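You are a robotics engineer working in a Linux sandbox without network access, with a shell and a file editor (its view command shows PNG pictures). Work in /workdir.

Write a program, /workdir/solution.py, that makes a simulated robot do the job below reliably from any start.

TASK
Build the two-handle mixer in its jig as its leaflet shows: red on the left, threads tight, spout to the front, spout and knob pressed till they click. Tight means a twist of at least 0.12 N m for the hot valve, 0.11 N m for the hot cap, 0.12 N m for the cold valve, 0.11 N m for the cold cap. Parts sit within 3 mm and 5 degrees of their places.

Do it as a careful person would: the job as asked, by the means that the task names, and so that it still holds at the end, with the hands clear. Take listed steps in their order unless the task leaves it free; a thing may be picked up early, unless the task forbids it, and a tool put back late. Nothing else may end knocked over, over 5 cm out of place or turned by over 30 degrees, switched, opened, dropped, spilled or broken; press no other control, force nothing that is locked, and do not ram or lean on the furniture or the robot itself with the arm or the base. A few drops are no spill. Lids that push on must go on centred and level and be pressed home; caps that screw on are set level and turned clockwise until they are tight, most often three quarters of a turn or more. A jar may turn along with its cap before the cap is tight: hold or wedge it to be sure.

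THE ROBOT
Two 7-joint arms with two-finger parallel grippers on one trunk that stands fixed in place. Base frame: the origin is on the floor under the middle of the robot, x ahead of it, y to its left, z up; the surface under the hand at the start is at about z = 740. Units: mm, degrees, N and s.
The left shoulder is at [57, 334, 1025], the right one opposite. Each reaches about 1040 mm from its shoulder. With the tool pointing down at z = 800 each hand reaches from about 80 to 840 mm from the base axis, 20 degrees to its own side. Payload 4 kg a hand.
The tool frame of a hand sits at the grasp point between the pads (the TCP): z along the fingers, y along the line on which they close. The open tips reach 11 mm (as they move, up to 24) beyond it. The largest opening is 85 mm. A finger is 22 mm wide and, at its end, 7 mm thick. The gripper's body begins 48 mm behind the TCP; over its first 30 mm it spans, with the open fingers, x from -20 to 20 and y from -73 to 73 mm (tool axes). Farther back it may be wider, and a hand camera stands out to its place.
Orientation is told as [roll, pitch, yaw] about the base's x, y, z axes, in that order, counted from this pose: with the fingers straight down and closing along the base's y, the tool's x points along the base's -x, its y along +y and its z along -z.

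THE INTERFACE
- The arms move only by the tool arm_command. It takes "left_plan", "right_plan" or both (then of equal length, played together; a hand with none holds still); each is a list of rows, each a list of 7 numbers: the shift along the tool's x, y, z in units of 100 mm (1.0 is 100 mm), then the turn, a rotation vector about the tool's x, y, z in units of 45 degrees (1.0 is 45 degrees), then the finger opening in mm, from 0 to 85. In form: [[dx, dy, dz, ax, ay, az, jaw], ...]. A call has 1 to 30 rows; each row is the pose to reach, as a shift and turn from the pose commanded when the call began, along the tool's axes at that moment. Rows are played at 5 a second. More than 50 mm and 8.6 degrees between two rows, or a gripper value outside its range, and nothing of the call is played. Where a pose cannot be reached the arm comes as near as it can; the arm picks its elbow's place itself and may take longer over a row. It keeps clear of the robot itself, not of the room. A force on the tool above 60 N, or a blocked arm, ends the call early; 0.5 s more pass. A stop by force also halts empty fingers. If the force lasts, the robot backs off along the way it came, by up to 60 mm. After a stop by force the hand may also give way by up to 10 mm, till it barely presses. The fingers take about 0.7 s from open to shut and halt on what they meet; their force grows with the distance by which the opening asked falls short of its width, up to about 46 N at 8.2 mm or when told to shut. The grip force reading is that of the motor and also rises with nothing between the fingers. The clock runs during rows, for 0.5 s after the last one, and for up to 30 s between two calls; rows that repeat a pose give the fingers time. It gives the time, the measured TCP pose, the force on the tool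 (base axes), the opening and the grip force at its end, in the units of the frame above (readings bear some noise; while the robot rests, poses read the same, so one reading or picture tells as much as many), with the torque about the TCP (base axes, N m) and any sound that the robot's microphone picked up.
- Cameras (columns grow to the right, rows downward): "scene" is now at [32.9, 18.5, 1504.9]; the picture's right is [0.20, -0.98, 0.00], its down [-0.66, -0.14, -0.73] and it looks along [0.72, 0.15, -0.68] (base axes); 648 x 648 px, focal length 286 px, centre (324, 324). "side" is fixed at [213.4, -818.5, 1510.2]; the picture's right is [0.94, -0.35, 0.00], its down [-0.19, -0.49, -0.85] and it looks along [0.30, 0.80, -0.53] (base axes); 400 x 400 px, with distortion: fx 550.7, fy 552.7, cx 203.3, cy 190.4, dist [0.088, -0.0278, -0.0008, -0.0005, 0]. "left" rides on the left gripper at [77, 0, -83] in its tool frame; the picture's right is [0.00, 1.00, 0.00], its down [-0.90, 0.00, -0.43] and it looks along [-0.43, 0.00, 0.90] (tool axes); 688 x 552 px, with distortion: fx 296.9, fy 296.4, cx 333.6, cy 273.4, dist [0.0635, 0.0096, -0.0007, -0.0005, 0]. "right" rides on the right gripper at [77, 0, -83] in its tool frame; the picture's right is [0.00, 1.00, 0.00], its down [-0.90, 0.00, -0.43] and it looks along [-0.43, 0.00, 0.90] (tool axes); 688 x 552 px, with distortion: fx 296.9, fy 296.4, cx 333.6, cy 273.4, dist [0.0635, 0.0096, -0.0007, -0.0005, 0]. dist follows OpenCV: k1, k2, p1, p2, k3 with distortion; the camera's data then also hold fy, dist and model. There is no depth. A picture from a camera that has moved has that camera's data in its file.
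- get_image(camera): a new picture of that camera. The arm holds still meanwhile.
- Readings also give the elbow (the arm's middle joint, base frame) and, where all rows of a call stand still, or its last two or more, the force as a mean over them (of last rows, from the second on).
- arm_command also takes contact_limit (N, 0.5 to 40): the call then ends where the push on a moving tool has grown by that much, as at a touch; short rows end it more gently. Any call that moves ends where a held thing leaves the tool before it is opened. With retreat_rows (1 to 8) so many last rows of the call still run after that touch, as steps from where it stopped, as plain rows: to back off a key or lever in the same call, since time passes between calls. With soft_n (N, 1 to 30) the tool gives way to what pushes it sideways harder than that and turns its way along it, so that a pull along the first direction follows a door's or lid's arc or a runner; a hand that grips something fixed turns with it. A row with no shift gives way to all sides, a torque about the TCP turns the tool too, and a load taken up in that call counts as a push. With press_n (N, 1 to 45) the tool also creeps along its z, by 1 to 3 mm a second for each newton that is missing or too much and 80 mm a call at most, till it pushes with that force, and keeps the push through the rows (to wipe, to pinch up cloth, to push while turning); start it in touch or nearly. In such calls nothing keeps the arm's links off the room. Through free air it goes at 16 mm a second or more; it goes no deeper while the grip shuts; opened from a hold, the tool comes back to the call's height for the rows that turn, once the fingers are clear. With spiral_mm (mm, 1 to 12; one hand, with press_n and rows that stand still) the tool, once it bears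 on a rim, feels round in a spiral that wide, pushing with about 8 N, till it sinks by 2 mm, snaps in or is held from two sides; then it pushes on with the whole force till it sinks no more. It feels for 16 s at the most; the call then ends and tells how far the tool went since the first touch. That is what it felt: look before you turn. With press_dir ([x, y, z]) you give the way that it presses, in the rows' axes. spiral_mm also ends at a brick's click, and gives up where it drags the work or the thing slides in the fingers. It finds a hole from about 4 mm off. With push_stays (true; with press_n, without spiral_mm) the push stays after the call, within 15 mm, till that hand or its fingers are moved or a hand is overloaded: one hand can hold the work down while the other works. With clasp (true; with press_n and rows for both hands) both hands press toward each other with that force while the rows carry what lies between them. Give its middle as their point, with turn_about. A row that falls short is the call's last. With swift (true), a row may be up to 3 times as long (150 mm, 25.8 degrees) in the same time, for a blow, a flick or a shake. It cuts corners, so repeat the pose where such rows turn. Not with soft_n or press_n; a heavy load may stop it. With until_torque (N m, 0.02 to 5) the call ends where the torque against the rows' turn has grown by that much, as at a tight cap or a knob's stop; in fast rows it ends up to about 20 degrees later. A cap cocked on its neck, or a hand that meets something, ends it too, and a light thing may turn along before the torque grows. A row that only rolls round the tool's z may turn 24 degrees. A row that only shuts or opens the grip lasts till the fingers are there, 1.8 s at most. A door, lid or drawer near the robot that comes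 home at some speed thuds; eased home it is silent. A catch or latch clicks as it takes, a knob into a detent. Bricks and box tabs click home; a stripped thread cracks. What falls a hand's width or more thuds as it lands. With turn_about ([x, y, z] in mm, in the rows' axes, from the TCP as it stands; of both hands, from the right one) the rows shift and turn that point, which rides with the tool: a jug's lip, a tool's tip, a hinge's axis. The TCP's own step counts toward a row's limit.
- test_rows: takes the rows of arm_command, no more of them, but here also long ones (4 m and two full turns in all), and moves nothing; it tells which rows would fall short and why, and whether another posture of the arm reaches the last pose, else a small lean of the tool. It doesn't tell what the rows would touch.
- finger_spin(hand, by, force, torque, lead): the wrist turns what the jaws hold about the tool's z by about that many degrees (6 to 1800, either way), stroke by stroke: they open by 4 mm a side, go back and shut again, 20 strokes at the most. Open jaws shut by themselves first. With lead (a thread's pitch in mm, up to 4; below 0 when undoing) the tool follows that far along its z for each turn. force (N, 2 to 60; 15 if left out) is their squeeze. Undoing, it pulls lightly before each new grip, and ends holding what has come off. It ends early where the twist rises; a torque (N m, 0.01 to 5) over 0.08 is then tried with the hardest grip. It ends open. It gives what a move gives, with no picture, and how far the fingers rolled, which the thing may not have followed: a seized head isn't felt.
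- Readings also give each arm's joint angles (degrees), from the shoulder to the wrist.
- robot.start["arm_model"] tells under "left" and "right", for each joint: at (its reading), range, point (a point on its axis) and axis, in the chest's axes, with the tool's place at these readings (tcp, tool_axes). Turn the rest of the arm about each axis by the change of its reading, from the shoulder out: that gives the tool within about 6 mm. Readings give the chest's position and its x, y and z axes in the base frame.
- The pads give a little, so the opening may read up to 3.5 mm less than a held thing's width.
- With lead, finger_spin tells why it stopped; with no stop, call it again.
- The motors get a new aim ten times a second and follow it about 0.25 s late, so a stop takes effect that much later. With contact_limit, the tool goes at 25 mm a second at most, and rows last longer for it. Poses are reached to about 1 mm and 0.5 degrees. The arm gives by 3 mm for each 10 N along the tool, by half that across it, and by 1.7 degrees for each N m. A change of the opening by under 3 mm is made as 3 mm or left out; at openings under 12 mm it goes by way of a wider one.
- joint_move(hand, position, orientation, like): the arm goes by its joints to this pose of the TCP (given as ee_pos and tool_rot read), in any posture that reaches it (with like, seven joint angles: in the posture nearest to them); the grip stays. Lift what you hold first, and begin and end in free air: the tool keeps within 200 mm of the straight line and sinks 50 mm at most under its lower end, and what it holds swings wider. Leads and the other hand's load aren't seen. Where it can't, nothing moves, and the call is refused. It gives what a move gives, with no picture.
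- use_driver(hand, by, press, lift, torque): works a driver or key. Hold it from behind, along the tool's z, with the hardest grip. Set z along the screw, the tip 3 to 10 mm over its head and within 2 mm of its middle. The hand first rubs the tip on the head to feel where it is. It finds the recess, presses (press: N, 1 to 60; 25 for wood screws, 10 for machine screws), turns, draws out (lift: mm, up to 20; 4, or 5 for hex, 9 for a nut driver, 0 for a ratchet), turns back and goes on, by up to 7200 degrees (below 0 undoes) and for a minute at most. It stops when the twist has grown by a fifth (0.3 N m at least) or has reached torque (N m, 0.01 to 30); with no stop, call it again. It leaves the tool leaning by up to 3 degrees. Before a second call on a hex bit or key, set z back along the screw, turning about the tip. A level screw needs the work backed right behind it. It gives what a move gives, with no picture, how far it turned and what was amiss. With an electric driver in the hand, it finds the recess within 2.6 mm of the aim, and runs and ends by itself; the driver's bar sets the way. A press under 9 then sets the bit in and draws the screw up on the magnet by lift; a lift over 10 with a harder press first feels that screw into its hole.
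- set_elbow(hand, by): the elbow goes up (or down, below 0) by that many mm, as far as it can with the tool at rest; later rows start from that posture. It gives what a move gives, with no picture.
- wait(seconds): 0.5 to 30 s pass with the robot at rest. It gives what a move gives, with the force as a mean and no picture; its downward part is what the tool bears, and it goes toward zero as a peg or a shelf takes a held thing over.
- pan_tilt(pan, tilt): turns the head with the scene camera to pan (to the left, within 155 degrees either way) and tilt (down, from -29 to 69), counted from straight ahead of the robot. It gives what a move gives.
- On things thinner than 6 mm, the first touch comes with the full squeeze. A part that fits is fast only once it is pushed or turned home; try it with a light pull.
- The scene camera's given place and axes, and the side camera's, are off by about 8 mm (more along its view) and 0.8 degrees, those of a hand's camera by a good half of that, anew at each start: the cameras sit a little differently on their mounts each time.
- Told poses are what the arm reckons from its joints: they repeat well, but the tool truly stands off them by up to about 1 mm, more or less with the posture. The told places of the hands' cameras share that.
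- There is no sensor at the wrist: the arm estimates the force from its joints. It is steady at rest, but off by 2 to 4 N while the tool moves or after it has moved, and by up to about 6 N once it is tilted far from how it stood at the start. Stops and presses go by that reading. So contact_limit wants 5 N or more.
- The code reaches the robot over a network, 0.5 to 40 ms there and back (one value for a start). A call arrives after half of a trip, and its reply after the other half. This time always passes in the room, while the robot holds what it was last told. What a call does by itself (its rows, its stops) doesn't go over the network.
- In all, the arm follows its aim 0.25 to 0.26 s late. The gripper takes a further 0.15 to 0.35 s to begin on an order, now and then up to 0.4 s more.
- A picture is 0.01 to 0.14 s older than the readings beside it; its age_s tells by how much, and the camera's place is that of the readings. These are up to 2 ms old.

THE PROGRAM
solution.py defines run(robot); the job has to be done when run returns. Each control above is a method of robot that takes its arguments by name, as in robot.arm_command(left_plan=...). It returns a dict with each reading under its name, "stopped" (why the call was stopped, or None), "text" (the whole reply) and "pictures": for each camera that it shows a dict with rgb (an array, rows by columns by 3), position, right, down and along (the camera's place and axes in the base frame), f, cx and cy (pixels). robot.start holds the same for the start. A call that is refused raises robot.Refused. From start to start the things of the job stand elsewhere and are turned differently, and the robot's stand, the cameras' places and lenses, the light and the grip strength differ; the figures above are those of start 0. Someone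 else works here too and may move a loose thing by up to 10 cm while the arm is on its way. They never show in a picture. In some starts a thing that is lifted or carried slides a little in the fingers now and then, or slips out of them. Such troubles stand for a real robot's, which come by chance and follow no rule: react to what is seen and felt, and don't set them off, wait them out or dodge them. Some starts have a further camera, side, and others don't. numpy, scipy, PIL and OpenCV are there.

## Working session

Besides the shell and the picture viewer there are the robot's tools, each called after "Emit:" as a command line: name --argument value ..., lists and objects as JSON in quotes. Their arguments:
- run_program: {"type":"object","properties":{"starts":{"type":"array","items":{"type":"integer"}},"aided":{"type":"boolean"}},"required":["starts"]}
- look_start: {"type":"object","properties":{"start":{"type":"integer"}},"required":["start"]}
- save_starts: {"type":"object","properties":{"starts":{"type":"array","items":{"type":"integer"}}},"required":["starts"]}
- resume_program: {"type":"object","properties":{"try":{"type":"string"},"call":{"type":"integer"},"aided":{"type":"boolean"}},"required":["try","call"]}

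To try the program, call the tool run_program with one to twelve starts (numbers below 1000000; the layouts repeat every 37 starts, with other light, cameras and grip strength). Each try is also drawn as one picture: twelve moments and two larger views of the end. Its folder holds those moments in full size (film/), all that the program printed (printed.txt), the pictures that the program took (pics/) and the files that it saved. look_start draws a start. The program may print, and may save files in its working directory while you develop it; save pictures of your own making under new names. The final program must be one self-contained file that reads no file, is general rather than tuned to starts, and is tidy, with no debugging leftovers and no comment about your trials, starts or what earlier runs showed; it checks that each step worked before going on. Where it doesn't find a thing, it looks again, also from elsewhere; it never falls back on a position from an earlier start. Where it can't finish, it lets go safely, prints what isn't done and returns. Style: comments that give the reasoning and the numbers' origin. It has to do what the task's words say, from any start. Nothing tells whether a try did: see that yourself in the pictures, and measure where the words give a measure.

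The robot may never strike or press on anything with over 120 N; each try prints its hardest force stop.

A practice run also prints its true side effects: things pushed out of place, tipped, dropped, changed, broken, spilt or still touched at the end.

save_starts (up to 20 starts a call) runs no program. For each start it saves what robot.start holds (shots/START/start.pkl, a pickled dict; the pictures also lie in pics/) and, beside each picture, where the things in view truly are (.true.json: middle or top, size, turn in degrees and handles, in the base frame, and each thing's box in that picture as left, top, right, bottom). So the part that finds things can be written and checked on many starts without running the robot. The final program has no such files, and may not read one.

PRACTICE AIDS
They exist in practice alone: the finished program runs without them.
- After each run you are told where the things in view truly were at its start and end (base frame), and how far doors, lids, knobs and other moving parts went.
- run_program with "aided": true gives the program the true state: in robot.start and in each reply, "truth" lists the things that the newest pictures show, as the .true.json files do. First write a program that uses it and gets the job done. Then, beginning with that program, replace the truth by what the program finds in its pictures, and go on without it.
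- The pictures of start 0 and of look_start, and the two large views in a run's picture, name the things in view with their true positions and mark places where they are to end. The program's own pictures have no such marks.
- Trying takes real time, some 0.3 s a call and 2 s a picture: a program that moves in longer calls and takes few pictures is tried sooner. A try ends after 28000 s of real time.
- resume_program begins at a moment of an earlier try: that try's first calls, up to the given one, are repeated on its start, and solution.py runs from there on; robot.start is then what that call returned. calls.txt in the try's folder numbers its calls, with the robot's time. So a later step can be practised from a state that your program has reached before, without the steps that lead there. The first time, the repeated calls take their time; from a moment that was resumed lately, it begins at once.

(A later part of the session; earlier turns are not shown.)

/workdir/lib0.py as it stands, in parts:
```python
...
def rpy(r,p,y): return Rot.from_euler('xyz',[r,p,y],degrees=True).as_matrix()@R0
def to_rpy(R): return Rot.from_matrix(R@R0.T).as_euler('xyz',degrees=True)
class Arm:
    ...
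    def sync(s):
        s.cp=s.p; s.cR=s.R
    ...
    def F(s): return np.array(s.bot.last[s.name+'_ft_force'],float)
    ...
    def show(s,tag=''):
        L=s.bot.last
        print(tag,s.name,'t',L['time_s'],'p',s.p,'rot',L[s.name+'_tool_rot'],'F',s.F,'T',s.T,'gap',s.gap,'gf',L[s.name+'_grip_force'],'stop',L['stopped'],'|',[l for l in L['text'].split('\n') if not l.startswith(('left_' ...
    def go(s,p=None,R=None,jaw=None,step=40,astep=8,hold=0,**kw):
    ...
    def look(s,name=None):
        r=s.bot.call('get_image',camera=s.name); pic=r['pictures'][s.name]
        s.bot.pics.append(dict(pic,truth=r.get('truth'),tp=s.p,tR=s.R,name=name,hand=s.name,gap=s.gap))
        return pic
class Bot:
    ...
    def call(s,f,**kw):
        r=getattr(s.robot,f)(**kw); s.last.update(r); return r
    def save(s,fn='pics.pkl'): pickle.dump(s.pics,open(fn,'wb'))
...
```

Emit:
run_program --starts '[0,2]' --aided true

```text
start 0: the program ran to its end; ended at 28 s after 28 calls; force stops 0; side effects: none; picture: runs/005_start0/film.png
truly, at the start (base frame, mm): bell shroud middle [541.0, 354.0, 769.0], turned 29.0 degrees; cross handle middle [662.0, 324.0, 760.0], turned -21.0 degrees; bell shroud middle [585.0, -65.0, 769.0], turned -90.0 degrees; cross handle middle [675.0, -10.0, 760.0], turned -90.0 degrees; spout ring middle [737.0, 458.0, 758.0], turned 95.0 degrees; waste rod middle [780.0, 0.0, 797.0], turned -90.0 degrees; hot valve middle [538.0, 21.0, 761.0], turned -121.0 degrees; hot cap middle [628.0, 449.0, 757.0], turned -171.0 degrees; cold valve middle [585.0, 10.0, 784.0], turned -90.0 degrees; cold cap middle [585.0, -140.0, 757.0], turned -90.0 degrees; swan spout middle [789.0, 337.0, 834.0], turned -179.0 degrees; rod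 knob middle [680.0, -110.0, 760.0], turned -90.0 degrees; tap body middle [657.0, 150.0, 793.0], turned -90.0 degrees; tap board middle [690.0, 150.0, 763.0], turned -90.0 degrees
truly, at the end (base frame, mm): bell shroud middle [541.0, 354.0, 769.0], turned 29.0 degrees; cross handle middle [662.0, 324.0, 760.0], turned -21.0 degrees; bell shroud middle [585.0, -65.0, 769.0], turned -90.0 degrees; cross handle middle [675.0, -10.0, 760.0], turned -90.0 degrees; spout ring middle [737.0, 458.0, 758.0], turned 95.0 degrees; waste rod middle [780.0, 0.0, 797.0], turned -90.0 degrees; hot valve middle [538.0, 21.0, 761.0], turned -121.0 degrees; hot cap middle [628.0, 449.0, 757.0], turned -171.0 degrees; cold valve middle [585.0, 10.0, 784.0], turned -90.0 degrees; cold cap middle [585.0, -140.0, 757.0], turned -90.0 degrees; swan spout middle [789.0, 337.0, 834.0], turned -179.0 degrees; rod knob middle [680.0, -110.0, 760.0], turned -90.0 degrees; tap body middle [657.0, 150.0, 793.0], turned -90.0 degrees; tap board middle [690.0, 150.0, 763.0], turned -90.0 degrees; mixer leaflet middle [960.0, 150.0, 873.0], turned -90.0 degrees
 left t 6.6 p [570.9 148.8 998.7] rot [0.0, 0.1, 0.0] F [-0.6  2.9  0.2] T [-0.42 -0.13  0.03] gap 85.1 gf 0.0 stop None | []
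 left t 8.5 p [629.8 150.  900.6] rot [0.0, 0.0, 0.0] F [-0.2  0.4 -1.4] T [ 0.05 -0.01 -0.06] gap 85.1 gf 0.1 stop None | []
 left t 10.5 p [590.1 189.1 899.6] rot [-0.2, -15.0, -0.1] F [-1.1  0.2  0.6] T [-0.06 -0.04  0.02] gap 85.1 gf 0.0 stop None | []
 left t 11.8 p [650.2 150.1 879.1] rot [0.2, -34.8, -0.2] F [-0.5  1.6  1. ] T [-0.25  0.1  -0.09] gap 85.1 gf 0.1 stop None | []
 left t 14.7 p [630.5 130.3 899.9] rot [0.2, -0.1, 45.1] F [-1.5  1.  -1.3] T [-0.13 -0.18 -0.13] gap 85.1 gf 0.0 stop None | []
 left t 17.2 p [650.3 149.8 899.8] rot [0.1, 0.0, 89.9] F [-1.2  1.3 -1.1] T [-0.14 -0.22  0.04] gap 85.1 gf 0.0 stop None | []
 left t 18.2 p [649.7  99.4 949.7] rot [0.1, 0.0, 89.9] F [ 0.7  0.5 -0.6] T [-0.01  0.15 -0.01] gap 85.1 gf 0.1 stop None | []
 left t 20.0 p [649.8 150.  900.3] rot [0.0, -0.2, 135.2] F [0.6 0.7 0.6] T [-0.02  0.02  0.07] gap 85.1 gf 0.1 stop None | []
 left t 21.8 p [649.7 149.8 899.8] rot [0.0, 0.0, -179.8] F [-0.8  2.  -0.9] T [-0.33 -0.16  0.03] gap 85.1 gf 0.1 stop None | []
 left t 22.7 p [669.8 148.9 940.2] rot [0.0, 0.0, 180.0] F [-1.2  1.9  0.1] T [-0.31 -0.04  0.  ] gap 85.1 gf 0.0 stop None | []
 left t 24.5 p [650.  149.1 899.8] rot [0.0, -0.2, -134.7] F [ 0.8  2.1 -0.6] T [-0.3   0.15  0.06] gap 85.1 gf 0.0 stop None | []
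 left t 26.3 p [649.8 149.  900.2] rot [0.0, 0.0, -90.0] F [-2.7  0.2  0. ] T [ 0.11 -0.38 -0.11] gap 85.1 gf 0.1 stop None | []
 left t 28.0 p [590.6 150.1 950.1] rot [0.0, 0.0, -90.1] F [-0.2  1.  -0.1] T [-0.16 -0.01 -0.12] gap 85.1 gf 0.0 stop None | []

start 2: the program ran to its end; ended at 24 s after 28 calls; force stops 0; side effects: none; picture: runs/005_start2/film.png
truly, at the start (base frame, mm): bell shroud middle [488.0, 412.0, 769.0], turned 48.0 degrees; cross handle middle [625.0, 310.0, 760.0], turned -90.0 degrees; bell shroud middle [535.0, -65.0, 769.0], turned -90.0 degrees; cross handle middle [630.0, 4.0, 760.0], turned 39.0 degrees; spout ring middle [628.0, 458.0, 758.0], turned -167.0 degrees; waste rod middle [730.0, 0.0, 797.0], turned -90.0 degrees; hot valve middle [533.0, 203.0, 761.0], turned 32.0 degrees; hot cap middle [579.0, 520.0, 747.0], turned 49.0 degrees; cold valve middle [535.0, 10.0, 784.0], turned -90.0 degrees; cold cap middle [535.0, -140.0, 757.0], turned -90.0 degrees; swan spout middle [740.0, 337.0, 834.0], turned -179.0 degrees; rod knob middle [630.0, -110.0, 760.0], turned -90.0 degrees; tap body middle [607.0, 150.0, 793.0], turned -90.0 degrees; tap board middle [640.0, 150.0, 763.0], turned -90.0 degrees
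truly, at the end (base frame, mm): bell shroud middle [488.0, 412.0, 769.0], turned 48.0 degrees; cross handle middle [625.0, 310.0, 760.0], turned -90.0 degrees; bell shroud middle [535.0, -65.0, 769.0], turned -90.0 degrees; cross handle middle [630.0, 4.0, 760.0], turned 39.0 degrees; spout ring middle [628.0, 458.0, 758.0], turned -167.0 degrees; waste rod middle [730.0, 0.0, 797.0], turned -90.0 degrees; hot valve middle [533.0, 203.0, 761.0], turned 32.0 degrees; hot cap middle [579.0, 520.0, 747.0], turned 49.0 degrees; cold valve middle [535.0, 10.0, 784.0], turned -90.0 degrees; cold cap middle [535.0, -140.0, 757.0], turned -90.0 degrees; swan spout middle [740.0, 337.0, 834.0], turned -179.0 degrees; rod knob middle [630.0, -110.0, 760.0], turned -90.0 degrees; tap body middle [607.0, 150.0, 793.0], turned -90.0 degrees; tap board middle [640.0, 150.0, 763.0], turned -90.0 degrees; mixer leaflet middle [910.0, 150.0, 873.0], turned -90.0 degrees; microfibre cloth middle [709.0, -332.0, 760.0], its own corners [[682.0, -233.0, 743.0], [689.0, -372.0, 742.0], [677.0, -426.0, 767.0], [800.0, -221.0, 742.0]], 31% lying open
 left t 7.1 p [ 519.6  149.4 1000.4] rot [0.0, -0.3, 0.1] F [ 1.3 -1.7  0.2] T [0.19 0.01 0.  ] gap 85.3 gf 0.1 stop None | []
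 left t 8.3 p [579.7 149.3 900. ] rot [-0.1, 0.0, 0.0] F [-0.6  1.2  0.7] T [-0.19 -0.09 -0.11] gap 85.3 gf 0.1 stop None | []
 left t 9.3 p [539.3 189.8 899.9] rot [0.2, -15.0, -0.1] F [0.8 0.1 0.4] T [ 0.18  0.08 -0.2 ] gap 85.3 gf 0.0 stop None | []
 left t 10.6 p [599.8 148.8 880.7] rot [0.0, -34.9, 0.0] F [-0.7  0.4  1.5] T [-0.12  0.13 -0.28] gap 85.3 gf 0.1 stop None | []
 left t 12.7 p [579.6 128.8 900.5] rot [-0.2, 0.3, 44.9] F [ 0.7 -1.1 -1.2] T [ 0.26  0.03 -0.13] gap 85.3 gf 0.1 stop None | []
 left t 14.4 p [600.  149.1 900.4] rot [0.2, 0.1, 90.0] F [ 0.6 -2.2  0.4] T [ 0.33 -0.09  0.04] gap 85.3 gf 0.1 stop None | []
 left t 15.6 p [599.6  99.4 950. ] rot [0.2, 0.1, 89.8] F [0.3 0.1 1. ] T [-0.03  0.02 -0.12] gap 85.3 gf 0.0 stop None | []
 left t 17.3 p [599.6 149.  900.1] rot [0.3, -0.1, 135.1] F [ 0.1 -0.9 -0.2] T [ 0.12 -0.02  0.04] gap 85.3 gf 0.0 stop None | []
 left t 19.0 p [600.5 149.2 900.3] rot [0.2, 0.0, 180.0] F [ 1.1 -1.   0. ] T [ 0.07  0.18 -0.18] gap 85.3 gf 0.1 stop None | []
 left t 19.9 p [619.4 149.4 940.6] rot [0.2, -0.1, 179.7] F [ 0.7 -0.1 -1.5] T [0.   0.04 0.01] gap 85.3 gf 0.0 stop None | []
 left t 21.7 p [599.6 149.8 899.8] rot [0.0, -0.1, -135.1] F [ 0.5 -1.4  0.1] T [ 0.51  0.06 -0.07] gap 85.3 gf 0.0 stop None | []
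 left t 23.4 p [599.6 149.4 899.8] rot [0.2, -0.1, -89.9] F [ 0.7 -0.2 -0.1] T [0.22 0.21 0.08] gap 85.3 gf 0.0 stop None | []
 left t 24.3 p [539.4 149.8 949.8] rot [0.4, -0.1, -90.0] F [ 0.1 -0.3 -1.2] T [ 0.17  0.   -0.21] gap 85.3 gf 0.0 stop None | []
```

```bash
cd /workdir; cat > meas.py <<'E'
import numpy as np, cv2, pickle, sys
from scipy.spatial.transform import Rotation as Rot
from scipy.optimize import least_squares
np.set_printoptions(precision=2,suppress=True,linewidth=170)
class V:
    def __init__(s,p):
        s.p=p; s.rgb=p['rgb']; s.C=np.array(p['position']); s.R=np.stack([p['right'],p['down'],p['along']],1)
        s.im=cv2.GaussianBlur(np.sqrt(s.rgb.astype(np.float32)+4)*16,(0,0),0.8)
    def pose(s,cal): return s.C+s.R@cal[:3], s.R@Rot.from_rotvec(np.radians(cal[3:6])).as_matrix()
    def proj(s,P,cal):
        C,R=s.pose(cal); q=(P-C)@R; x=q[...,0]/q[...,2]; y=q[...,1]/q[...,2]; p=s.p
        k1,k2,p1,p2,_=p['dist']; k1=k1+cal[9]/100; r=x*x+y*y; g=1+k1*r+k2*r*r; f=1+cal[6]/100
        return np.stack([p['f']*f*(x*g+2*p1*x*y+p2*(r+2*x*x))+p['cx']+cal[7],p['fy']*f*(y*g+2*p2*x*y+p1*(r+2*y*y))+p['cy']+cal[8]],-1)
    def rect(s,O,ex,ey,w,h,res,cal):
        a,b=np.meshgrid(np.arange(-w/2,w/2,res),np.arange(-h/2,h/2,res))
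        uv=s.proj(np.array(O)+a[...,None]*np.array(ex)+b[...,None]*np.array(ey),cal).astype(np.float32)
        return cv2.remap(s.rgb,uv[...,0],uv[...,1],cv2.INTER_CUBIC)
def circ(c,r,n=40):
    t=np.linspace(0,2*np.pi,n,endpoint=False); P=np.array(c)+r*np.stack([np.cos(t),np.sin(t),0*t],1); return P,np.stack([-np.sin(t),np.cos(t),0*t],1)
def load(d): return [V(p) for p in pickle.load(open(d+'/pics.pkl','rb'))]
E
cat > t1.py <<'E'
from meas import *
# natural-feature bundle adjustment: how far are mount and lens off?
for d in ['runs/005_start0','runs/005_start2']:
    Vs=load(d); sift=cv2.SIFT_create(3000,contrastThreshold=0.01)
    K=[sift.detectAndCompute(cv2.cvtColor(v.rgb,cv2.COLOR_RGB2GRAY),None) for v in Vs]
    def rays(v,uv,cal):
        p=v.p; f=1+cal[6]/100; k=np.array([[p['f']*f,0,p['cx']+cal[7]],[0,p['fy']*f,p['cy']+cal[8]],[0,0,1]]); dist=np.array(p['dist']); dist[0]+=cal[9]/100
        n=cv2.undistortPointsIter(uv[:,None].astype(float),k,dist,None,None,(3,20,1e-9))[:,0]; C,R=v.pose(cal); D=np.c_[n,np.ones(len(n))]@R.T
        return C,D/np.linalg.norm(D,axis=1)[:,None]
    def epi(i,j,a,b,cal):
        C1,D1=rays(Vs[i],a,cal); C2,D2=rays(Vs[j],b,cal); B=(C2-C1)/np.linalg.norm(C2-C1)
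        n1=np.cross(B,D1); n2=np.cross(B,D2)
        return 297*np.sum(n1*D2,1)/np.sqrt(np.sum(n1**2,1)+np.sum(n2**2,1))
    M=[]
    for i in range(len(Vs)):
        for j in range(i+1,len(Vs)):
            m=[a for a,b in cv2.BFMatcher().knnMatch(K[i][1],K[j][1],k=2) if a.distance<0.7*b.distance]
            a=np.array([K[i][0][x.queryIdx].pt for x in m]); b=np.array([K[j][0][x.trainIdx].pt for x in m])
            k=np.linalg.norm(a-b,axis=1)>8
            if k.sum()<5: continue
            a,b=a[k],b[k]; k=abs(epi(i,j,a,b,np.zeros(10)))<15
            if k.sum()>5: M.append((i,j,a[k],b[k]))
    print(len(M),sum(len(m[2]) for m in M))
    for n in (6,10):
        x=np.zeros(n)
        for sc in (3,1,.3):
            r=least_squares(lambda x:np.concatenate([epi(*m,np.r_[x,np.zeros(10-n)]) for m in M]),x,loss='cauchy',f_scale=sc); x=r.x
        print(n,x,np.median(abs(r.fun)),r.cost)
E
python3 t1.py
```

```text
62 1497
6 [ 0.35  1.01  3.09 -0.33  0.14 -0.16] 0.352698177333996 139.40310764146162
10 [ 0.32  0.83  3.28 -0.35  0.1  -0.16  0.15 -0.37 -0.17 -0.21] 0.35420045629805014 139.19364243325555
54 1367
6 [-1.12 -2.03  0.83 -0.63 -0.5   0.45] 0.36062523637659105 124.39347341218647
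10 [-0.46 -2.83  3.02 -0.51 -0.56  0.42 -0.39  0.2  -1.42 -1.12] 0.3339229717151788 122.63212511187554
```

```bash
cd /workdir; cat > t2.py <<'E'
from meas import *
Vs=load('runs/005_start0'); cal=np.r_[0.35,1.01,3.09,-0.33,0.14,-0.16,0,0,0,0]
def grid(im,w,h,res,step=10):
    im=im.copy()
    for a in np.arange(-(w//2//step)*step,w/2,step):
        x=int((a+w/2)/res); cv2.line(im,(x,0),(x,8),(255,255,0)); cv2.putText(im,str(int(a)),(x-8,20),0,0.35,(255,255,0))
        for b in np.arange(-(h//2//step)*step,h/2,step):
            y=int((b+h/2)/res); cv2.circle(im,(x,y),1,(255,0,255),-1)
            if a==0: cv2.putText(im,str(int(b)),(2,y+4),0,0.35,(255,255,0))
    return im
ims=[]
# vertical plane through the hub, seen from the front / side
ims.append(grid(Vs[3].rect([650,150,800],[0,-1,0],[0,0,-1],190,120,0.25,cal),190,120,0.25))
ims.append(grid(Vs[8].rect([650,150,818],[0,-1,0],[-1,0,0],190,120,0.25,cal),190,120,0.25))
cv2.imwrite('v/a.png',np.hstack(ims)[...,::-1])
E
python3 t2.py
```

```text
(no output)
```

View /workdir/v/a.png

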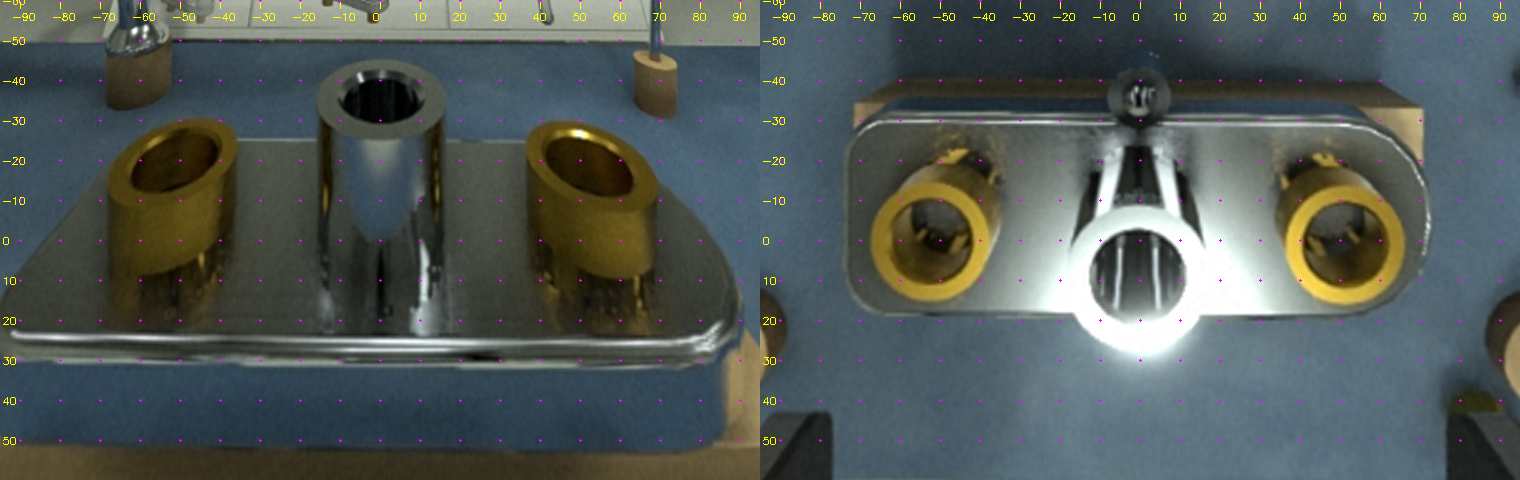

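```bash
cd /workdir; cat >> meas.py <<'E'
def edges(v,P,T,cal,rng,thr=2.5):
    uv=v.proj(P,cal); t=v.proj(P+0.1*T,cal)-uv; t/=np.linalg.norm(t,axis=1)[:,None]+1e-9; n=np.c_[-t[:,1],t[:,0]]
    s=np.arange(-rng-1,rng+1.01,0.25); q=(uv[:,None]+s[None,:,None]*n[:,None]).astype(np.float32)
    pr=sum(cv2.remap(v.im,q[...,0]+np.float32(k*t[:,:1]),q[...,1]+np.float32(k*t[:,1:]),cv2.INTER_CUBIC) for k in (-1,0,1))/3
    g=np.linalg.norm(pr[:,4:]-pr[:,:-4],axis=2); s=s[2:-2]
    pk=(g[:,1:-1]>=g[:,2:])&(g[:,1:-1]>g[:,:-2]); i=np.argmax(g[:,1:-1]*pk*np.exp(-(s[1:-1]/rng)**2),1)+1; k=np.arange(len(g))
    a,b,c=g[k,i-1],g[k,i],g[k,i+1]; off=s[i]+0.25*0.5*(a-c)/np.minimum(a-2*b+c,-1e-6)
    C,R=v.pose(cal)
    ok=(b>thr)&pk[k,i-1]&(uv[:,0]>8)&(uv[:,0]<680)&(uv[:,1]>8)&(uv[:,1]<325)&((P-C)@R[:,2]>30)
    return uv+off[:,None]*n,n,ok
def fit(Vs,model,x,cal,rngs=(4,2.5,1.5,1.5)):
    # model(x,v)->P,T ; cal(x,v)->10 numbers
    for rng in rngs:
        E=[edges(v,*model(x,v),cal(x,v),rng) for v in Vs]
        f=lambda x:np.concatenate([np.sum((v.proj(model(x,v)[0],cal(x,v))-e)*n,1)[ok] for v,(e,n,ok) in zip(Vs,E)])
        r=least_squares(f,x,loss='cauchy',f_scale=0.4,max_nfev=15); x=r.x
    return x,np.median(abs(r.fun)),len(r.fun)
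E
cat > t3.py <<'E'
from meas import *
for d,c,cal0 in [('runs/005_start0',(650,150),np.r_[0.35,1.01,3.09,-0.33,0.14,-0.16]),('runs/005_start2',(600,150),np.r_[-1.12,-2.03,0.83,-0.63,-0.5,0.45])]:
    Vs=load(d)
    names='dx dy port_y1 port_y2 port_z port_ro port_ri hub_z hub_ro hub_ri guide_x guide_z guide_ro guide_ri hold_x hold_y hold_z hold_ro hold_ri'.split()
    g0=[0,0,51,-51,819,15,11,836,16,11.5,35,818,7.5,4,-65,140,763,17,10]
    def model(x,v):
        g=x[10:]; o=np.array([c[0]+g[0],c[1]+g[1],0]); L=[]
        for p,rs in [((0,g[2],g[4]),g[5:7]),((0,g[3],g[4]),g[5:7]),((0,0,g[7]),g[8:10]),((g[10],0,g[11]),g[12:14]),((g[14],g[15],g[16]),g[17:19])]:
            L+=[circ(o+p,r) for r in rs]
        return np.vstack([a for a,b in L]),np.vstack([b for a,b in L])
    for n in (6,10):
        m=np.r_[np.ones(n),np.zeros(10-n)]
        x,res,k=fit(Vs,model,np.r_[cal0,np.zeros(4),g0],lambda x,v:x[:10]*m)
        print(x[:10]*m,res,k); print(' '.join('%s=%.2f'%(a,b) for a,b in zip(names,x[10:])))
    # per-view shift left over
    for v in Vs:
        def md(y,v): 
            P,T=model(x,v); return P+np.r_[y,0],T
        y,res,k=fit([v],md,np.zeros(2),lambda y,v:x[:10],(1.5,)); print(y,round(res,2),end=' | ')
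    print()
E
python3 t3.py
```

```text
[ 0.07  0.49  4.03 -0.5   0.3  -0.52 -0.   -0.    0.   -0.  ] 0.3184504248589434 3703
dx=0.25 dy=0.15 port_y1=50.96 port_y2=-50.93 port_z=820.17 port_ro=14.51 port_ri=10.64 hub_z=836.30 hub_ro=16.06 hub_ri=10.68 guide_x=34.84 guide_z=818.72 guide_ro=7.34 guide_ri=3.93 hold_x=-65.11 hold_y=140.07 hold_z=763.02 hold_ro=16.92 hold_ri=9.49
[-0.01  0.51  4.67 -0.41  0.25 -0.5  -0.35 -0.4  -0.46  0.05] 0.3075489724495883 3694
dx=0.26 dy=0.14 port_y1=50.96 port_y2=-50.93 port_z=820.20 port_ro=14.51 port_ri=10.64 hub_z=836.33 hub_ro=16.05 hub_ri=10.68 guide_x=34.81 guide_z=818.74 guide_ro=7.29 guide_ri=3.91 hold_x=-65.06 hold_y=140.21 hold_z=762.98 hold_ro=16.91 hold_ri=9.48
[0.39 0.01] 0.18 | [-0.07  0.02] 0.18 | [-0.17  0.02] 0.22 | [ 0.08 -0.34] 0.33 | [0.07 0.25] 0.19 | [-0.29  0.12] 0.28 | [ 0.37 -0.18] 0.3 | [ 0.02 -0.11] 0.24 | [0.09 0.35] 0.23 | [ 0.11 -0.16] 0.17 | [-0.15 -0.21] 0.22 | [0.03 0.07] 0.3 | [-0.   0.1] 0.17 | 
[-1.02 -2.7   1.78 -0.79 -0.45  0.45  0.   -0.    0.   -0.  ] 0.2788446984932605 3600
dx=0.51 dy=0.67 port_y1=51.37 port_y2=-51.33 port_z=819.48 port_ro=14.61 port_ri=10.73 hub_z=835.63 hub_ro=16.15 hub_ri=10.81 guide_x=35.48 guide_z=817.13 guide_ro=7.45 guide_ri=4.47 hold_x=-65.21 hold_y=140.79 hold_z=762.05 hold_ro=17.01 hold_ri=9.58
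[-1.02 -2.49  4.07 -0.61 -0.48  0.46 -1.2  -0.17 -0.84 -0.78] 0.25529859445205594 3613
dx=0.52 dy=0.68 port_y1=51.30 port_y2=-51.28 port_z=819.76 port_ro=14.60 port_ri=10.72 hub_z=835.85 hub_ro=16.12 hub_ri=10.78 guide_x=34.64 guide_z=817.31 guide_ro=6.70 guide_ri=3.93 hold_x=-65.39 hold_y=141.48 hold_z=762.14 hold_ro=17.11 hold_ri=9.65
[ 0.14 -0.21] 0.17 | [ 0.1  -0.01] 0.13 | [0.04 0.16] 0.17 | [ 0.   -0.08] 0.22 | [-0.16  0.28] 0.22 | [-0.02 -0.06] 0.24 | [-0.09 -0.1 ] 0.31 | [-0.09  0.2 ] 0.18 | [ 0.03 -0.32] 0.17 | [0.12 0.02] 0.18 | [0.07 0.04] 0.19 | [-0.27 -0.04] 0.25 | [-0.06  0.14] 0.19 | 
```

```bash
cd /workdir; cat > t2.py <<'E'
from meas import *
Vs=load('runs/004_start0')
exec(open('t2g.py').read())
# right camera: mount from the holder, cap, shroud and handle circles
def model(x,v):
    k=v.p['name']; L=[]
    if k.startswith('cvalve') : L=[circ((585,10,763),17)]
    if k=='cvalve top': L+=[circ((585,10,808),4)]
    if k.startswith('shroud'): L=[circ((585,-65,788),x[6]),circ((585,-65,788),x[7])]
    if k.startswith('handle'): L=[circ((675,-10,770),x[8]),circ((675,-10,770),x[9])]
    return np.vstack([a for a,b in L]),np.vstack([b for a,b in L])
U=[Vs[i] for i in (0,1,3,4,5,6)]
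x,res,k=fit(U,model,np.r_[np.zeros(6),15,6.5,10.5,5],lambda x,v:np.r_[x[:6],0,0,0,0],(14,10,8,6,4,3,2,1.5)); print(x,res,k)
cal=np.r_[x[:6],0,0,0,0]; calL=np.r_[0.07,0.49,4.03,-0.5,0.3,-0.52,0,0,0,0]
def side(v,O,w,h,res,cal):
    d=np.array(O)-v.C; d[2]=0; d/=np.linalg.norm(d)
    return grid(v.rect(O,[d[1],-d[0],0],[0,0,-1],w,h,res,cal),w,h,res,5 if res<0.15 else 10)
a=np.hstack([side(Vs[0],[585,10,785],40,80,0.12,cal),side(Vs[3],[585,-65,770],56,80,0.12,cal),side(Vs[6],[675,-10,760],56,80,0.12,cal),side(Vs[7],[680,-110,760],30,80,0.12,cal)])
cv2.imwrite('v/a.png',a[...,::-1])
y=np.radians(-118); e=np.array([np.cos(y),np.sin(y),0]); e2=np.array([-e[1],e[0],0])
a=[side(Vs[9],[780,0,800],40,120,0.2,cal),grid(Vs[11].rect([790,337,835],[0,-1,0],[0,0,-1],150,190,0.32,calL),150,190,.32),grid(Vs[2].rect([538,21,761],e,e2,80,80,0.14,cal),80,80,.14),grid(Vs[5].rect([675,-10,763],[0,-1,0],[-1,0,0],70,70,0.2,cal),70,70,.2)]
H=max(i.shape[0] for i in a)
cv2.imwrite('v/b.png',np.hstack([np.pad(i,((0,H-i.shape[0]),(0,0),(0,0))) for i in a])[...,::-1])
E
cat > t2g.py <<'E'
def grid(im,w,h,res,step=10):
    im=im.copy()
    for a in np.arange(-(w//2//step)*step,w/2,step):
        x=int((a+w/2)/res); cv2.line(im,(x,0),(x,8),(255,255,0)); cv2.putText(im,str(int(a)),(x-8,20),0,0.35,(255,255,0))
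        for b in np.arange(-(h//2//step)*step,h/2,step):
            y=int((b+h/2)/res); cv2.circle(im,(x,y),1,(255,0,255),-1)
            if a==0: cv2.putText(im,str(int(-b)),(2,y+4),0,0.35,(255,255,0))
    return im
E
python3 t2.py
```

```text
[-1.2   0.87 -1.51  0.66  0.1  -0.41 16.09  7.15 11.04  5.55] 0.29545154498604426 418
```

View /workdir/v/a.png

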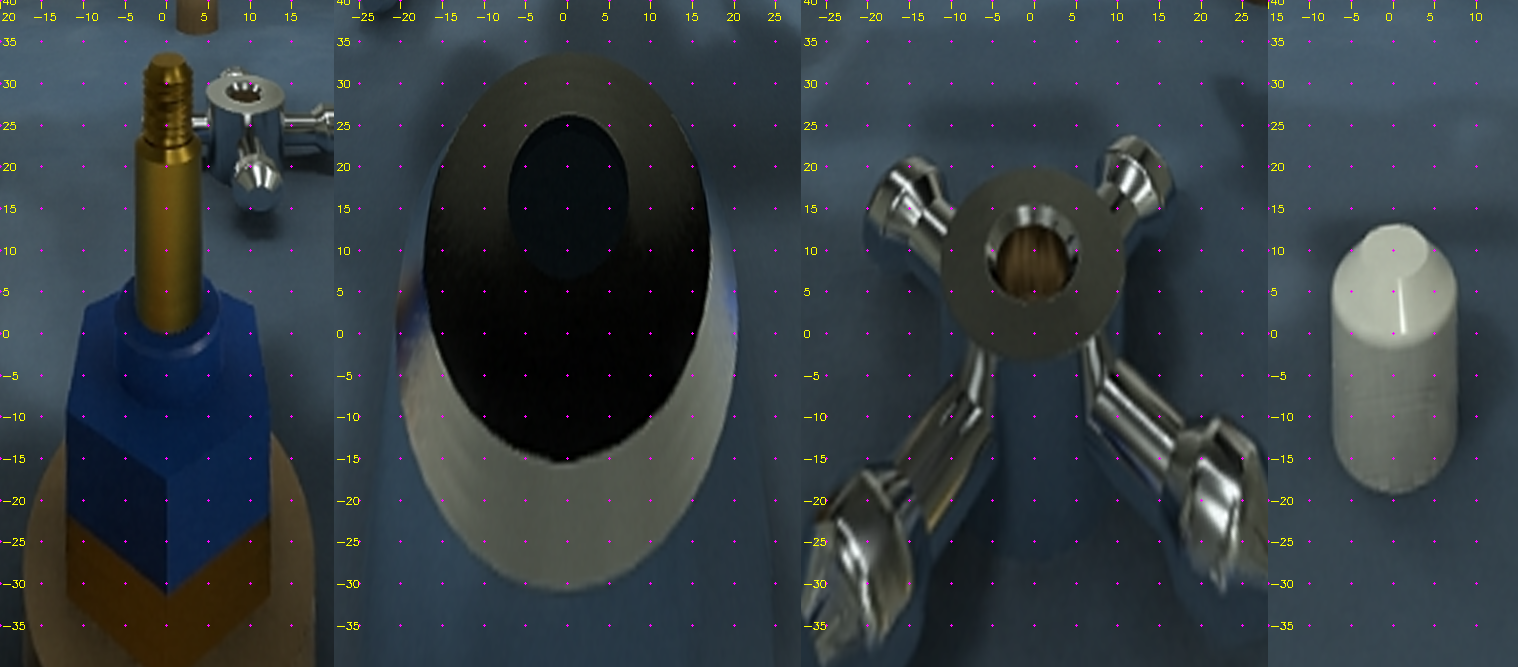

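View /workdir/v/b.png

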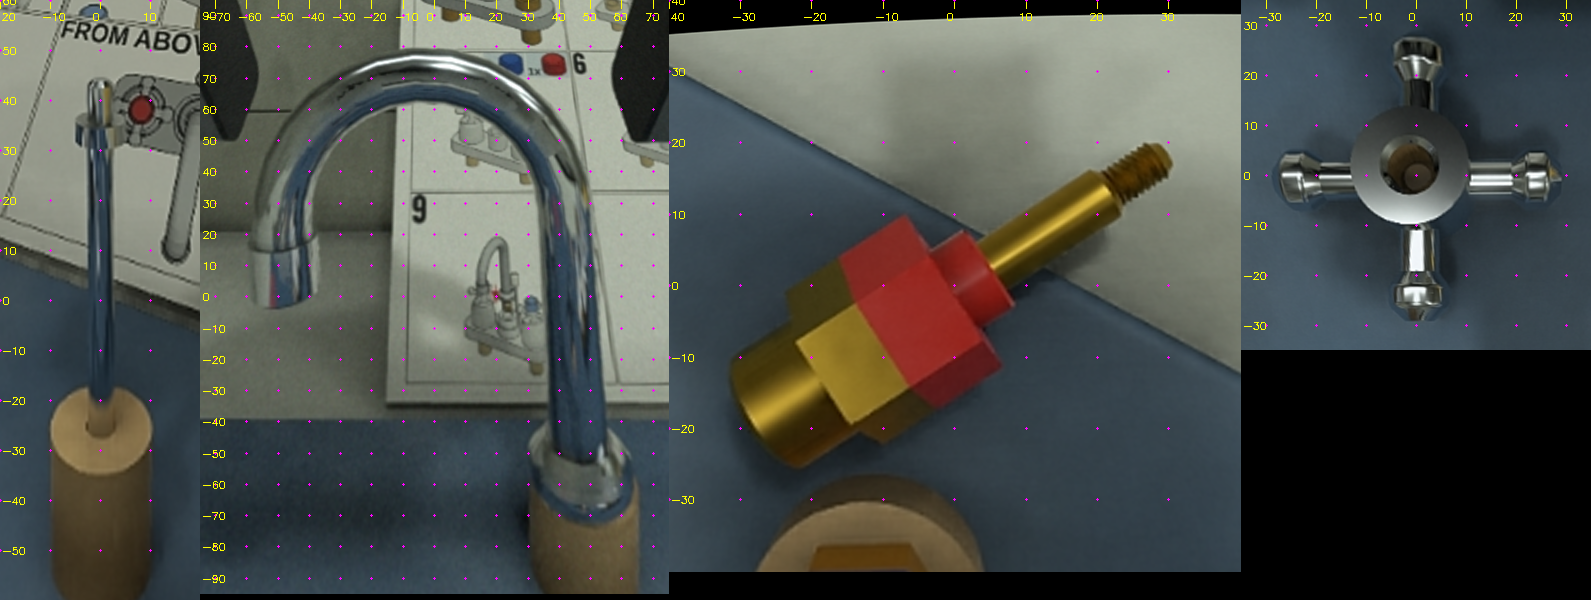

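```bash
cd /workdir; python3 - <<'E'
s=open('lib0.py').read()
s=s.replace("np.set_printoptions","""def reach(w): return 11-43.5+np.sqrt(57.15**2-(37.06-(85-w)/2)**2)
def tr(r,name):
    return [(t['centre'],t['yaw'],t['tilt']) for t in r.get('truth') or [] if t['name']==name]
def see(A,name):
    A.look(name); print('   truth',name,[(t['centre'],t['yaw'],t['tilt']) for t in A.bot.pics[-1]['truth'] if t['name']==name])
np.set_printoptions""")
s=s.replace("""print(tag,s.name,'t',L['time_s'],""","""print(tag,'t',L['time_s'],""")
open('lib0.py','w').write(s)
E
cat > ex1.py <<'E'
def run(robot):
    b=Bot(robot); L,R=b.L,b.R
    R.go([400,-400,1066])
    Q=rpy(0,0,0)
    L.go([585,10,900],Q,jaw=40)
    L.go([585,10,790.5],hold=2); L.show('at')
    L.go(jaw=0,hold=4); L.show('grip'); see(L,'cold valve')
    L.go([585,10,890]); L.go([650,99,890]); L.show('over'); see(L,'cold valve')
    L.go([650,99,866]); 
    L.go([650,99,840],contact_limit=8); L.show('touch'); see(L,'cold valve')
    for i in range(4):
        r=b.call('finger_spin',hand='left',by=360,force=15,torque=0.15,lead=1.5); L.sync(); L.jaw=L.gap; L.show('spin'); see(L,'cold valve')
    b.save()
E
cat lib0.py ex1.py > solution.py
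```

```text
(no output)
```

Emit:
run_program --starts '[0]' --aided true

```text
start 0: the program ran to its end; ended at 128 s after 19 calls; force stops 0; side effects: none; picture: runs/006_start0/film.png
truly, at the start (base frame, mm): bell shroud middle [541.0, 354.0, 769.0], turned 29.0 degrees; cross handle middle [662.0, 324.0, 760.0], turned -21.0 degrees; bell shroud middle [585.0, -65.0, 769.0], turned -90.0 degrees; cross handle middle [675.0, -10.0, 760.0], turned -90.0 degrees; spout ring middle [737.0, 458.0, 758.0], turned 95.0 degrees; waste rod middle [780.0, 0.0, 797.0], turned -90.0 degrees; hot valve middle [538.0, 21.0, 761.0], turned -121.0 degrees; hot cap middle [628.0, 449.0, 757.0], turned -171.0 degrees; cold valve middle [585.0, 10.0, 784.0], turned -90.0 degrees; cold cap middle [585.0, -140.0, 757.0], turned -90.0 degrees; swan spout middle [789.0, 337.0, 834.0], turned -179.0 degrees; rod knob middle [680.0, -110.0, 760.0], turned -90.0 degrees; tap body middle [657.0, 150.0, 793.0], turned -90.0 degrees; tap board middle [690.0, 150.0, 763.0], turned -90.0 degrees
truly, at the end (base frame, mm): bell shroud middle [541.0, 354.0, 769.0], turned 29.0 degrees; cross handle middle [662.0, 324.0, 760.0], turned -21.0 degrees; bell shroud middle [585.0, -65.0, 769.0], turned -90.0 degrees; cross handle middle [675.0, -10.0, 760.0], turned -90.0 degrees; spout ring middle [737.0, 458.0, 758.0], turned 95.0 degrees; waste rod middle [780.0, 0.0, 797.0], turned -90.0 degrees; hot valve middle [538.0, 20.0, 761.0], turned -118.0 degrees; hot cap middle [628.0, 449.0, 757.0], turned -171.0 degrees; cold valve middle [650.0, 99.0, 842.0], turned -84.0 degrees; cold cap middle [585.0, -140.0, 757.0], turned -90.0 degrees; swan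 spout middle [789.0, 337.0, 834.0], turned -179.0 degrees; rod knob middle [680.0, -110.0, 760.0], turned -90.0 degrees; tap body middle [657.0, 150.0, 793.0], turned -90.0 degrees; tap board middle [690.0, 150.0, 763.0], turned -90.0 degrees; mixer leaflet middle [960.0, 150.0, 873.0], turned -90.0 degrees
at t 6.3 p [584.9   9.8 790.1] rot [0.0, 0.1, 0.1] F [-1.1  1.3  0.2] T [-0.2  -0.2   0.12] gap 40.3 gf 0.1 stop None | []
grip t 8.4 p [584.9   9.7 790.3] rot [0.0, 0.1, 0.1] F [-1.   1.1  0.6] T [-0.21 -0.22  0.11] gap 22.1 gf 45.4 stop None | []
   truth cold valve [([585.0, 10.0, 784.0], -90.0, 0)]
over t 10.7 p [649.4  98.8 889.7] rot [-0.2, 0.2, 0.0] F [-2.1 -0.6 -0.1] T [ 0.13 -0.29 -0.02] gap 22.1 gf 45.1 stop None | []
   truth cold valve [([650.0, 99.0, 884.0], -90.0, 0)]
touch t 13.3 p [649.8  98.7 851.9] rot [0.0, 0.1, 0.1] F [-0.2  2.5 -0.7] T [-0.33  0.03  0.26] gap 22.1 gf 46.4 stop stopped in row 1 (left hand): the force on the tool changed by as much as was asked; the commanded pose now lies on the row's line, as far along as the tool got | ["stopped in row 1 (left hand): the force on the tool changed by as much as was asked; the commanded pose now lies on the row's line, as far along as the tool got"]
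   truth cold valve [([650.0, 99.0, 846.0], -90.0, 0)]
spin t 44.7 p [649.4  98.6 851. ] rot [0.2, 0.3, -0.1] F [-1.6  0.7  0. ] T [-0.15 -0.23 -0.11] gap 32.8 gf 0.0 stop None | ['fingers rolled: 360.0', 'strokes: 3']
   truth cold valve [([650.0, 99.0, 845.0], -90.0, 0)]
spin t 76.8 p [649.8  98.5 849.5] rot [0.1, 0.0, 0.1] F [-1.3  2.6  0.2] T [-0.27 -0.14 -0.08] gap 32.8 gf 0.1 stop None | ['fingers rolled: 360.0', 'strokes: 3']
   truth cold valve [([650.0, 99.0, 843.0], -90.0, 0)]
spin t 116.0 p [649.4  98.8 848.5] rot [-0.1, -0.3, 67.8] F [-1.2  1.1 -1.7] T [-0.06 -0.11 -0.12] gap 32.8 gf 0.1 stop the twist at the wrist rose to the torque asked for | ['fingers rolled: 325.0', 'strokes: 4', 'stopped: the twist at the wrist rose to the torque asked for']
   truth cold valve [([650.0, 99.0, 842.0], -82.0, 0)]
spin t 127.8 p [649.5  98.9 848.6] rot [-0.1, -0.3, 66.7] F [-0.4  1.9 -0.9] T [-0.06 -0.08 -0.03] gap 32.8 gf 0.1 stop the twist at the wrist rose to the torque asked for | ['fingers rolled: 0.0', 'strokes: 2', 'stopped: the twist at the wrist rose to the torque asked for']
   truth cold valve [([650.0, 99.0, 842.0], -84.0, 0)]
```

```bash
cd /workdir; ls; cat runs/006_start0/calls.txt; tail -c 600 runs/006_start0/printed.txt; python3 - <<'E'
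import pickle
P=pickle.load(open('runs/006_start0/pics.pkl','rb'))
print([t for t in P[-1]['truth'] if t['name'] in('cold valve','tap body')])
E
```

```text
crop.py
ex1.py
lib0.py
meas.py
pics
runs
shots
solution.py
start0
t1.py
t2.py
t2g.py
t3.py
tools_truth.py
v
1 2.2 s arm_command
2 4.8 s arm_command
3 6.3 s arm_command
4 8.4 s arm_command
5 8.5 s get_image
6 9.6 s arm_command
7 10.7 s arm_command
8 10.8 s get_image
9 11.7 s arm_command
10 13.3 s arm_command
11 13.3 s get_image
12 44.7 s finger_spin
13 44.8 s get_image
14 76.8 s finger_spin
15 76.8 s get_image
16 116.0 s finger_spin
17 116.1 s get_image
18 127.8 s finger_spin
19 127.8 s get_image
2  1.1 -1.7] T [-0.06 -0.11 -0.12] gap 32.8 gf 0.1 stop the twist at the wrist rose to the torque asked for | ['fingers rolled: 325.0', 'strokes: 4', 'stopped: the twist at the wrist rose to the torque asked for']
   truth cold valve [([650.0, 99.0, 842.0], -82.0, 0)]
spin t 127.8 p [649.5  98.9 848.6] rot [-0.1, -0.3, 66.7] F [-0.4  1.9 -0.9] T [-0.06 -0.08 -0.03] gap 32.8 gf 0.1 stop the twist at the wrist rose to the torque asked for | ['fingers rolled: 0.0', 'strokes: 2', 'stopped: the twist at the wrist rose to the torque asked for']
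   truth cold valve [([650.0, 99.0, 842.0], -84.0, 0)]
[{'name': 'cold valve', 'centre': [650.0, 99.0, 842.0], 'size': [22.0, 25.0, 67.0], 'yaw': -84.0, 'tilt': 0, 'foot_top_z': [808.0, 875.0]}, {'name': 'tap body', 'centre': [657.0, 150.0, 793.0], 'size': [160.0, 70.0, 85.0], 'yaw': -90.0, 'tilt': 0, 'foot_top_z': [751.0, 836.0]}]
```

View /workdir/runs/006_start0/film.png

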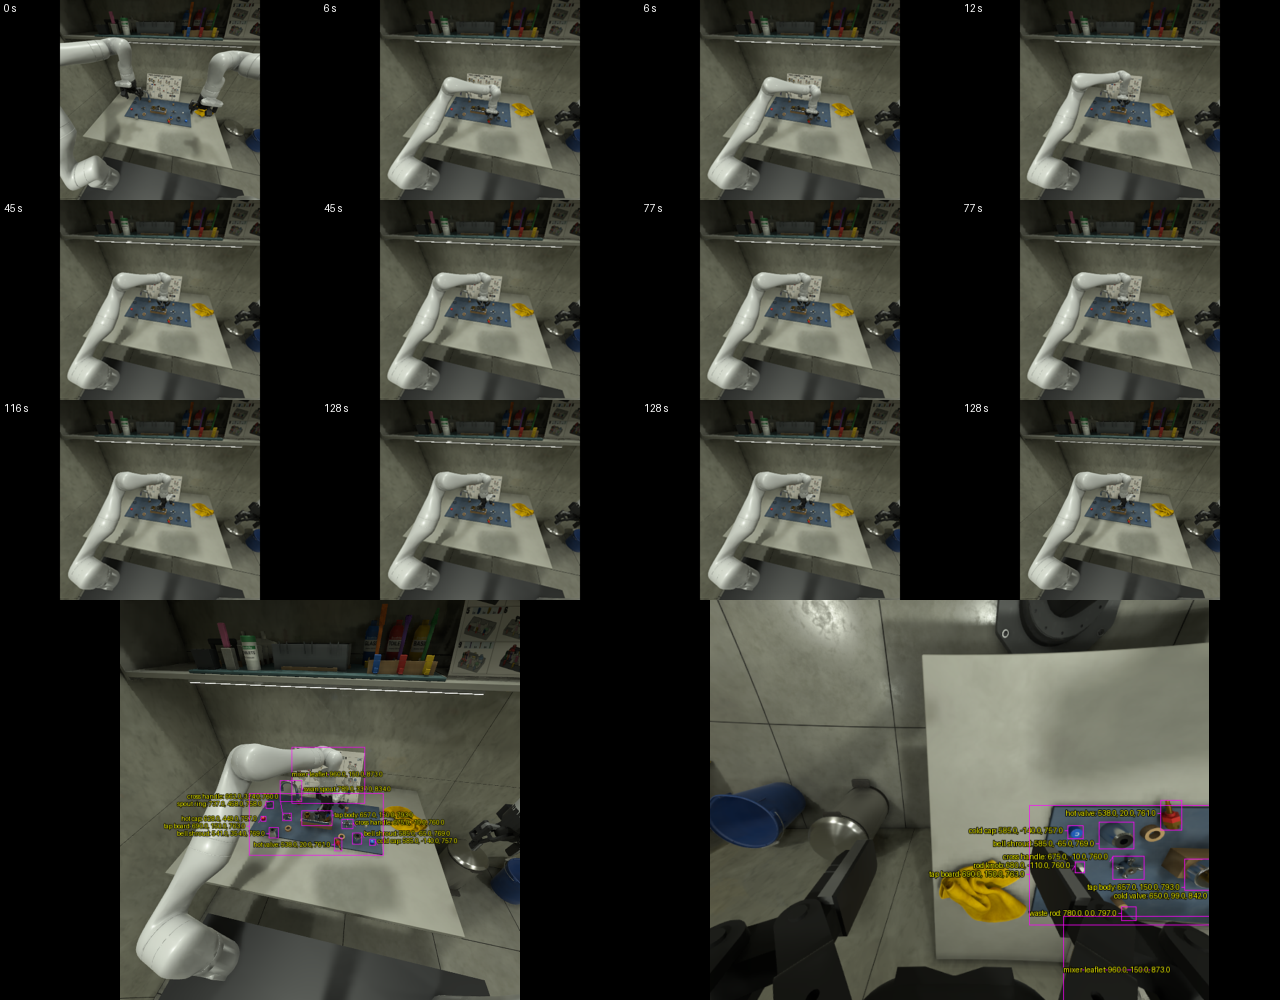

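```bash
cd /workdir; cat > ex1.py <<'E'
def run(robot):
    b=Bot(robot); L,R=b.L,b.R
    print(L.p,to_rpy(L.R))
    p=np.array([650,99,849.5])
    L.go(p,rpy(0,0,210),jaw=34)
    y=210; o=[]
    for i in range(5):
        y-=6; r=L.go(p,rpy(0,0,y)); o.append(L.T[2])
    print('free',o)
    L.go(jaw=0,hold=4); L.show('grip')
    for i in range(45):
        y-=(12 if i<8 else 4); p[2]-=0.02
        r=L.go(p,rpy(0,0,y),astep=4)
        print(y,round(to_rpy(L.R)[2],1),L.T[2],L.F[2],L.gap,tr(r,'cold valve')[0][1],r.get('sound',''),r['stopped'] or '',[l for l in r['text'].split('\n') if 'sound' in l or 'crack' in l] or '',end=' ; ')
E
cat lib0.py ex1.py > solution.py
```

```text
(no output)
```

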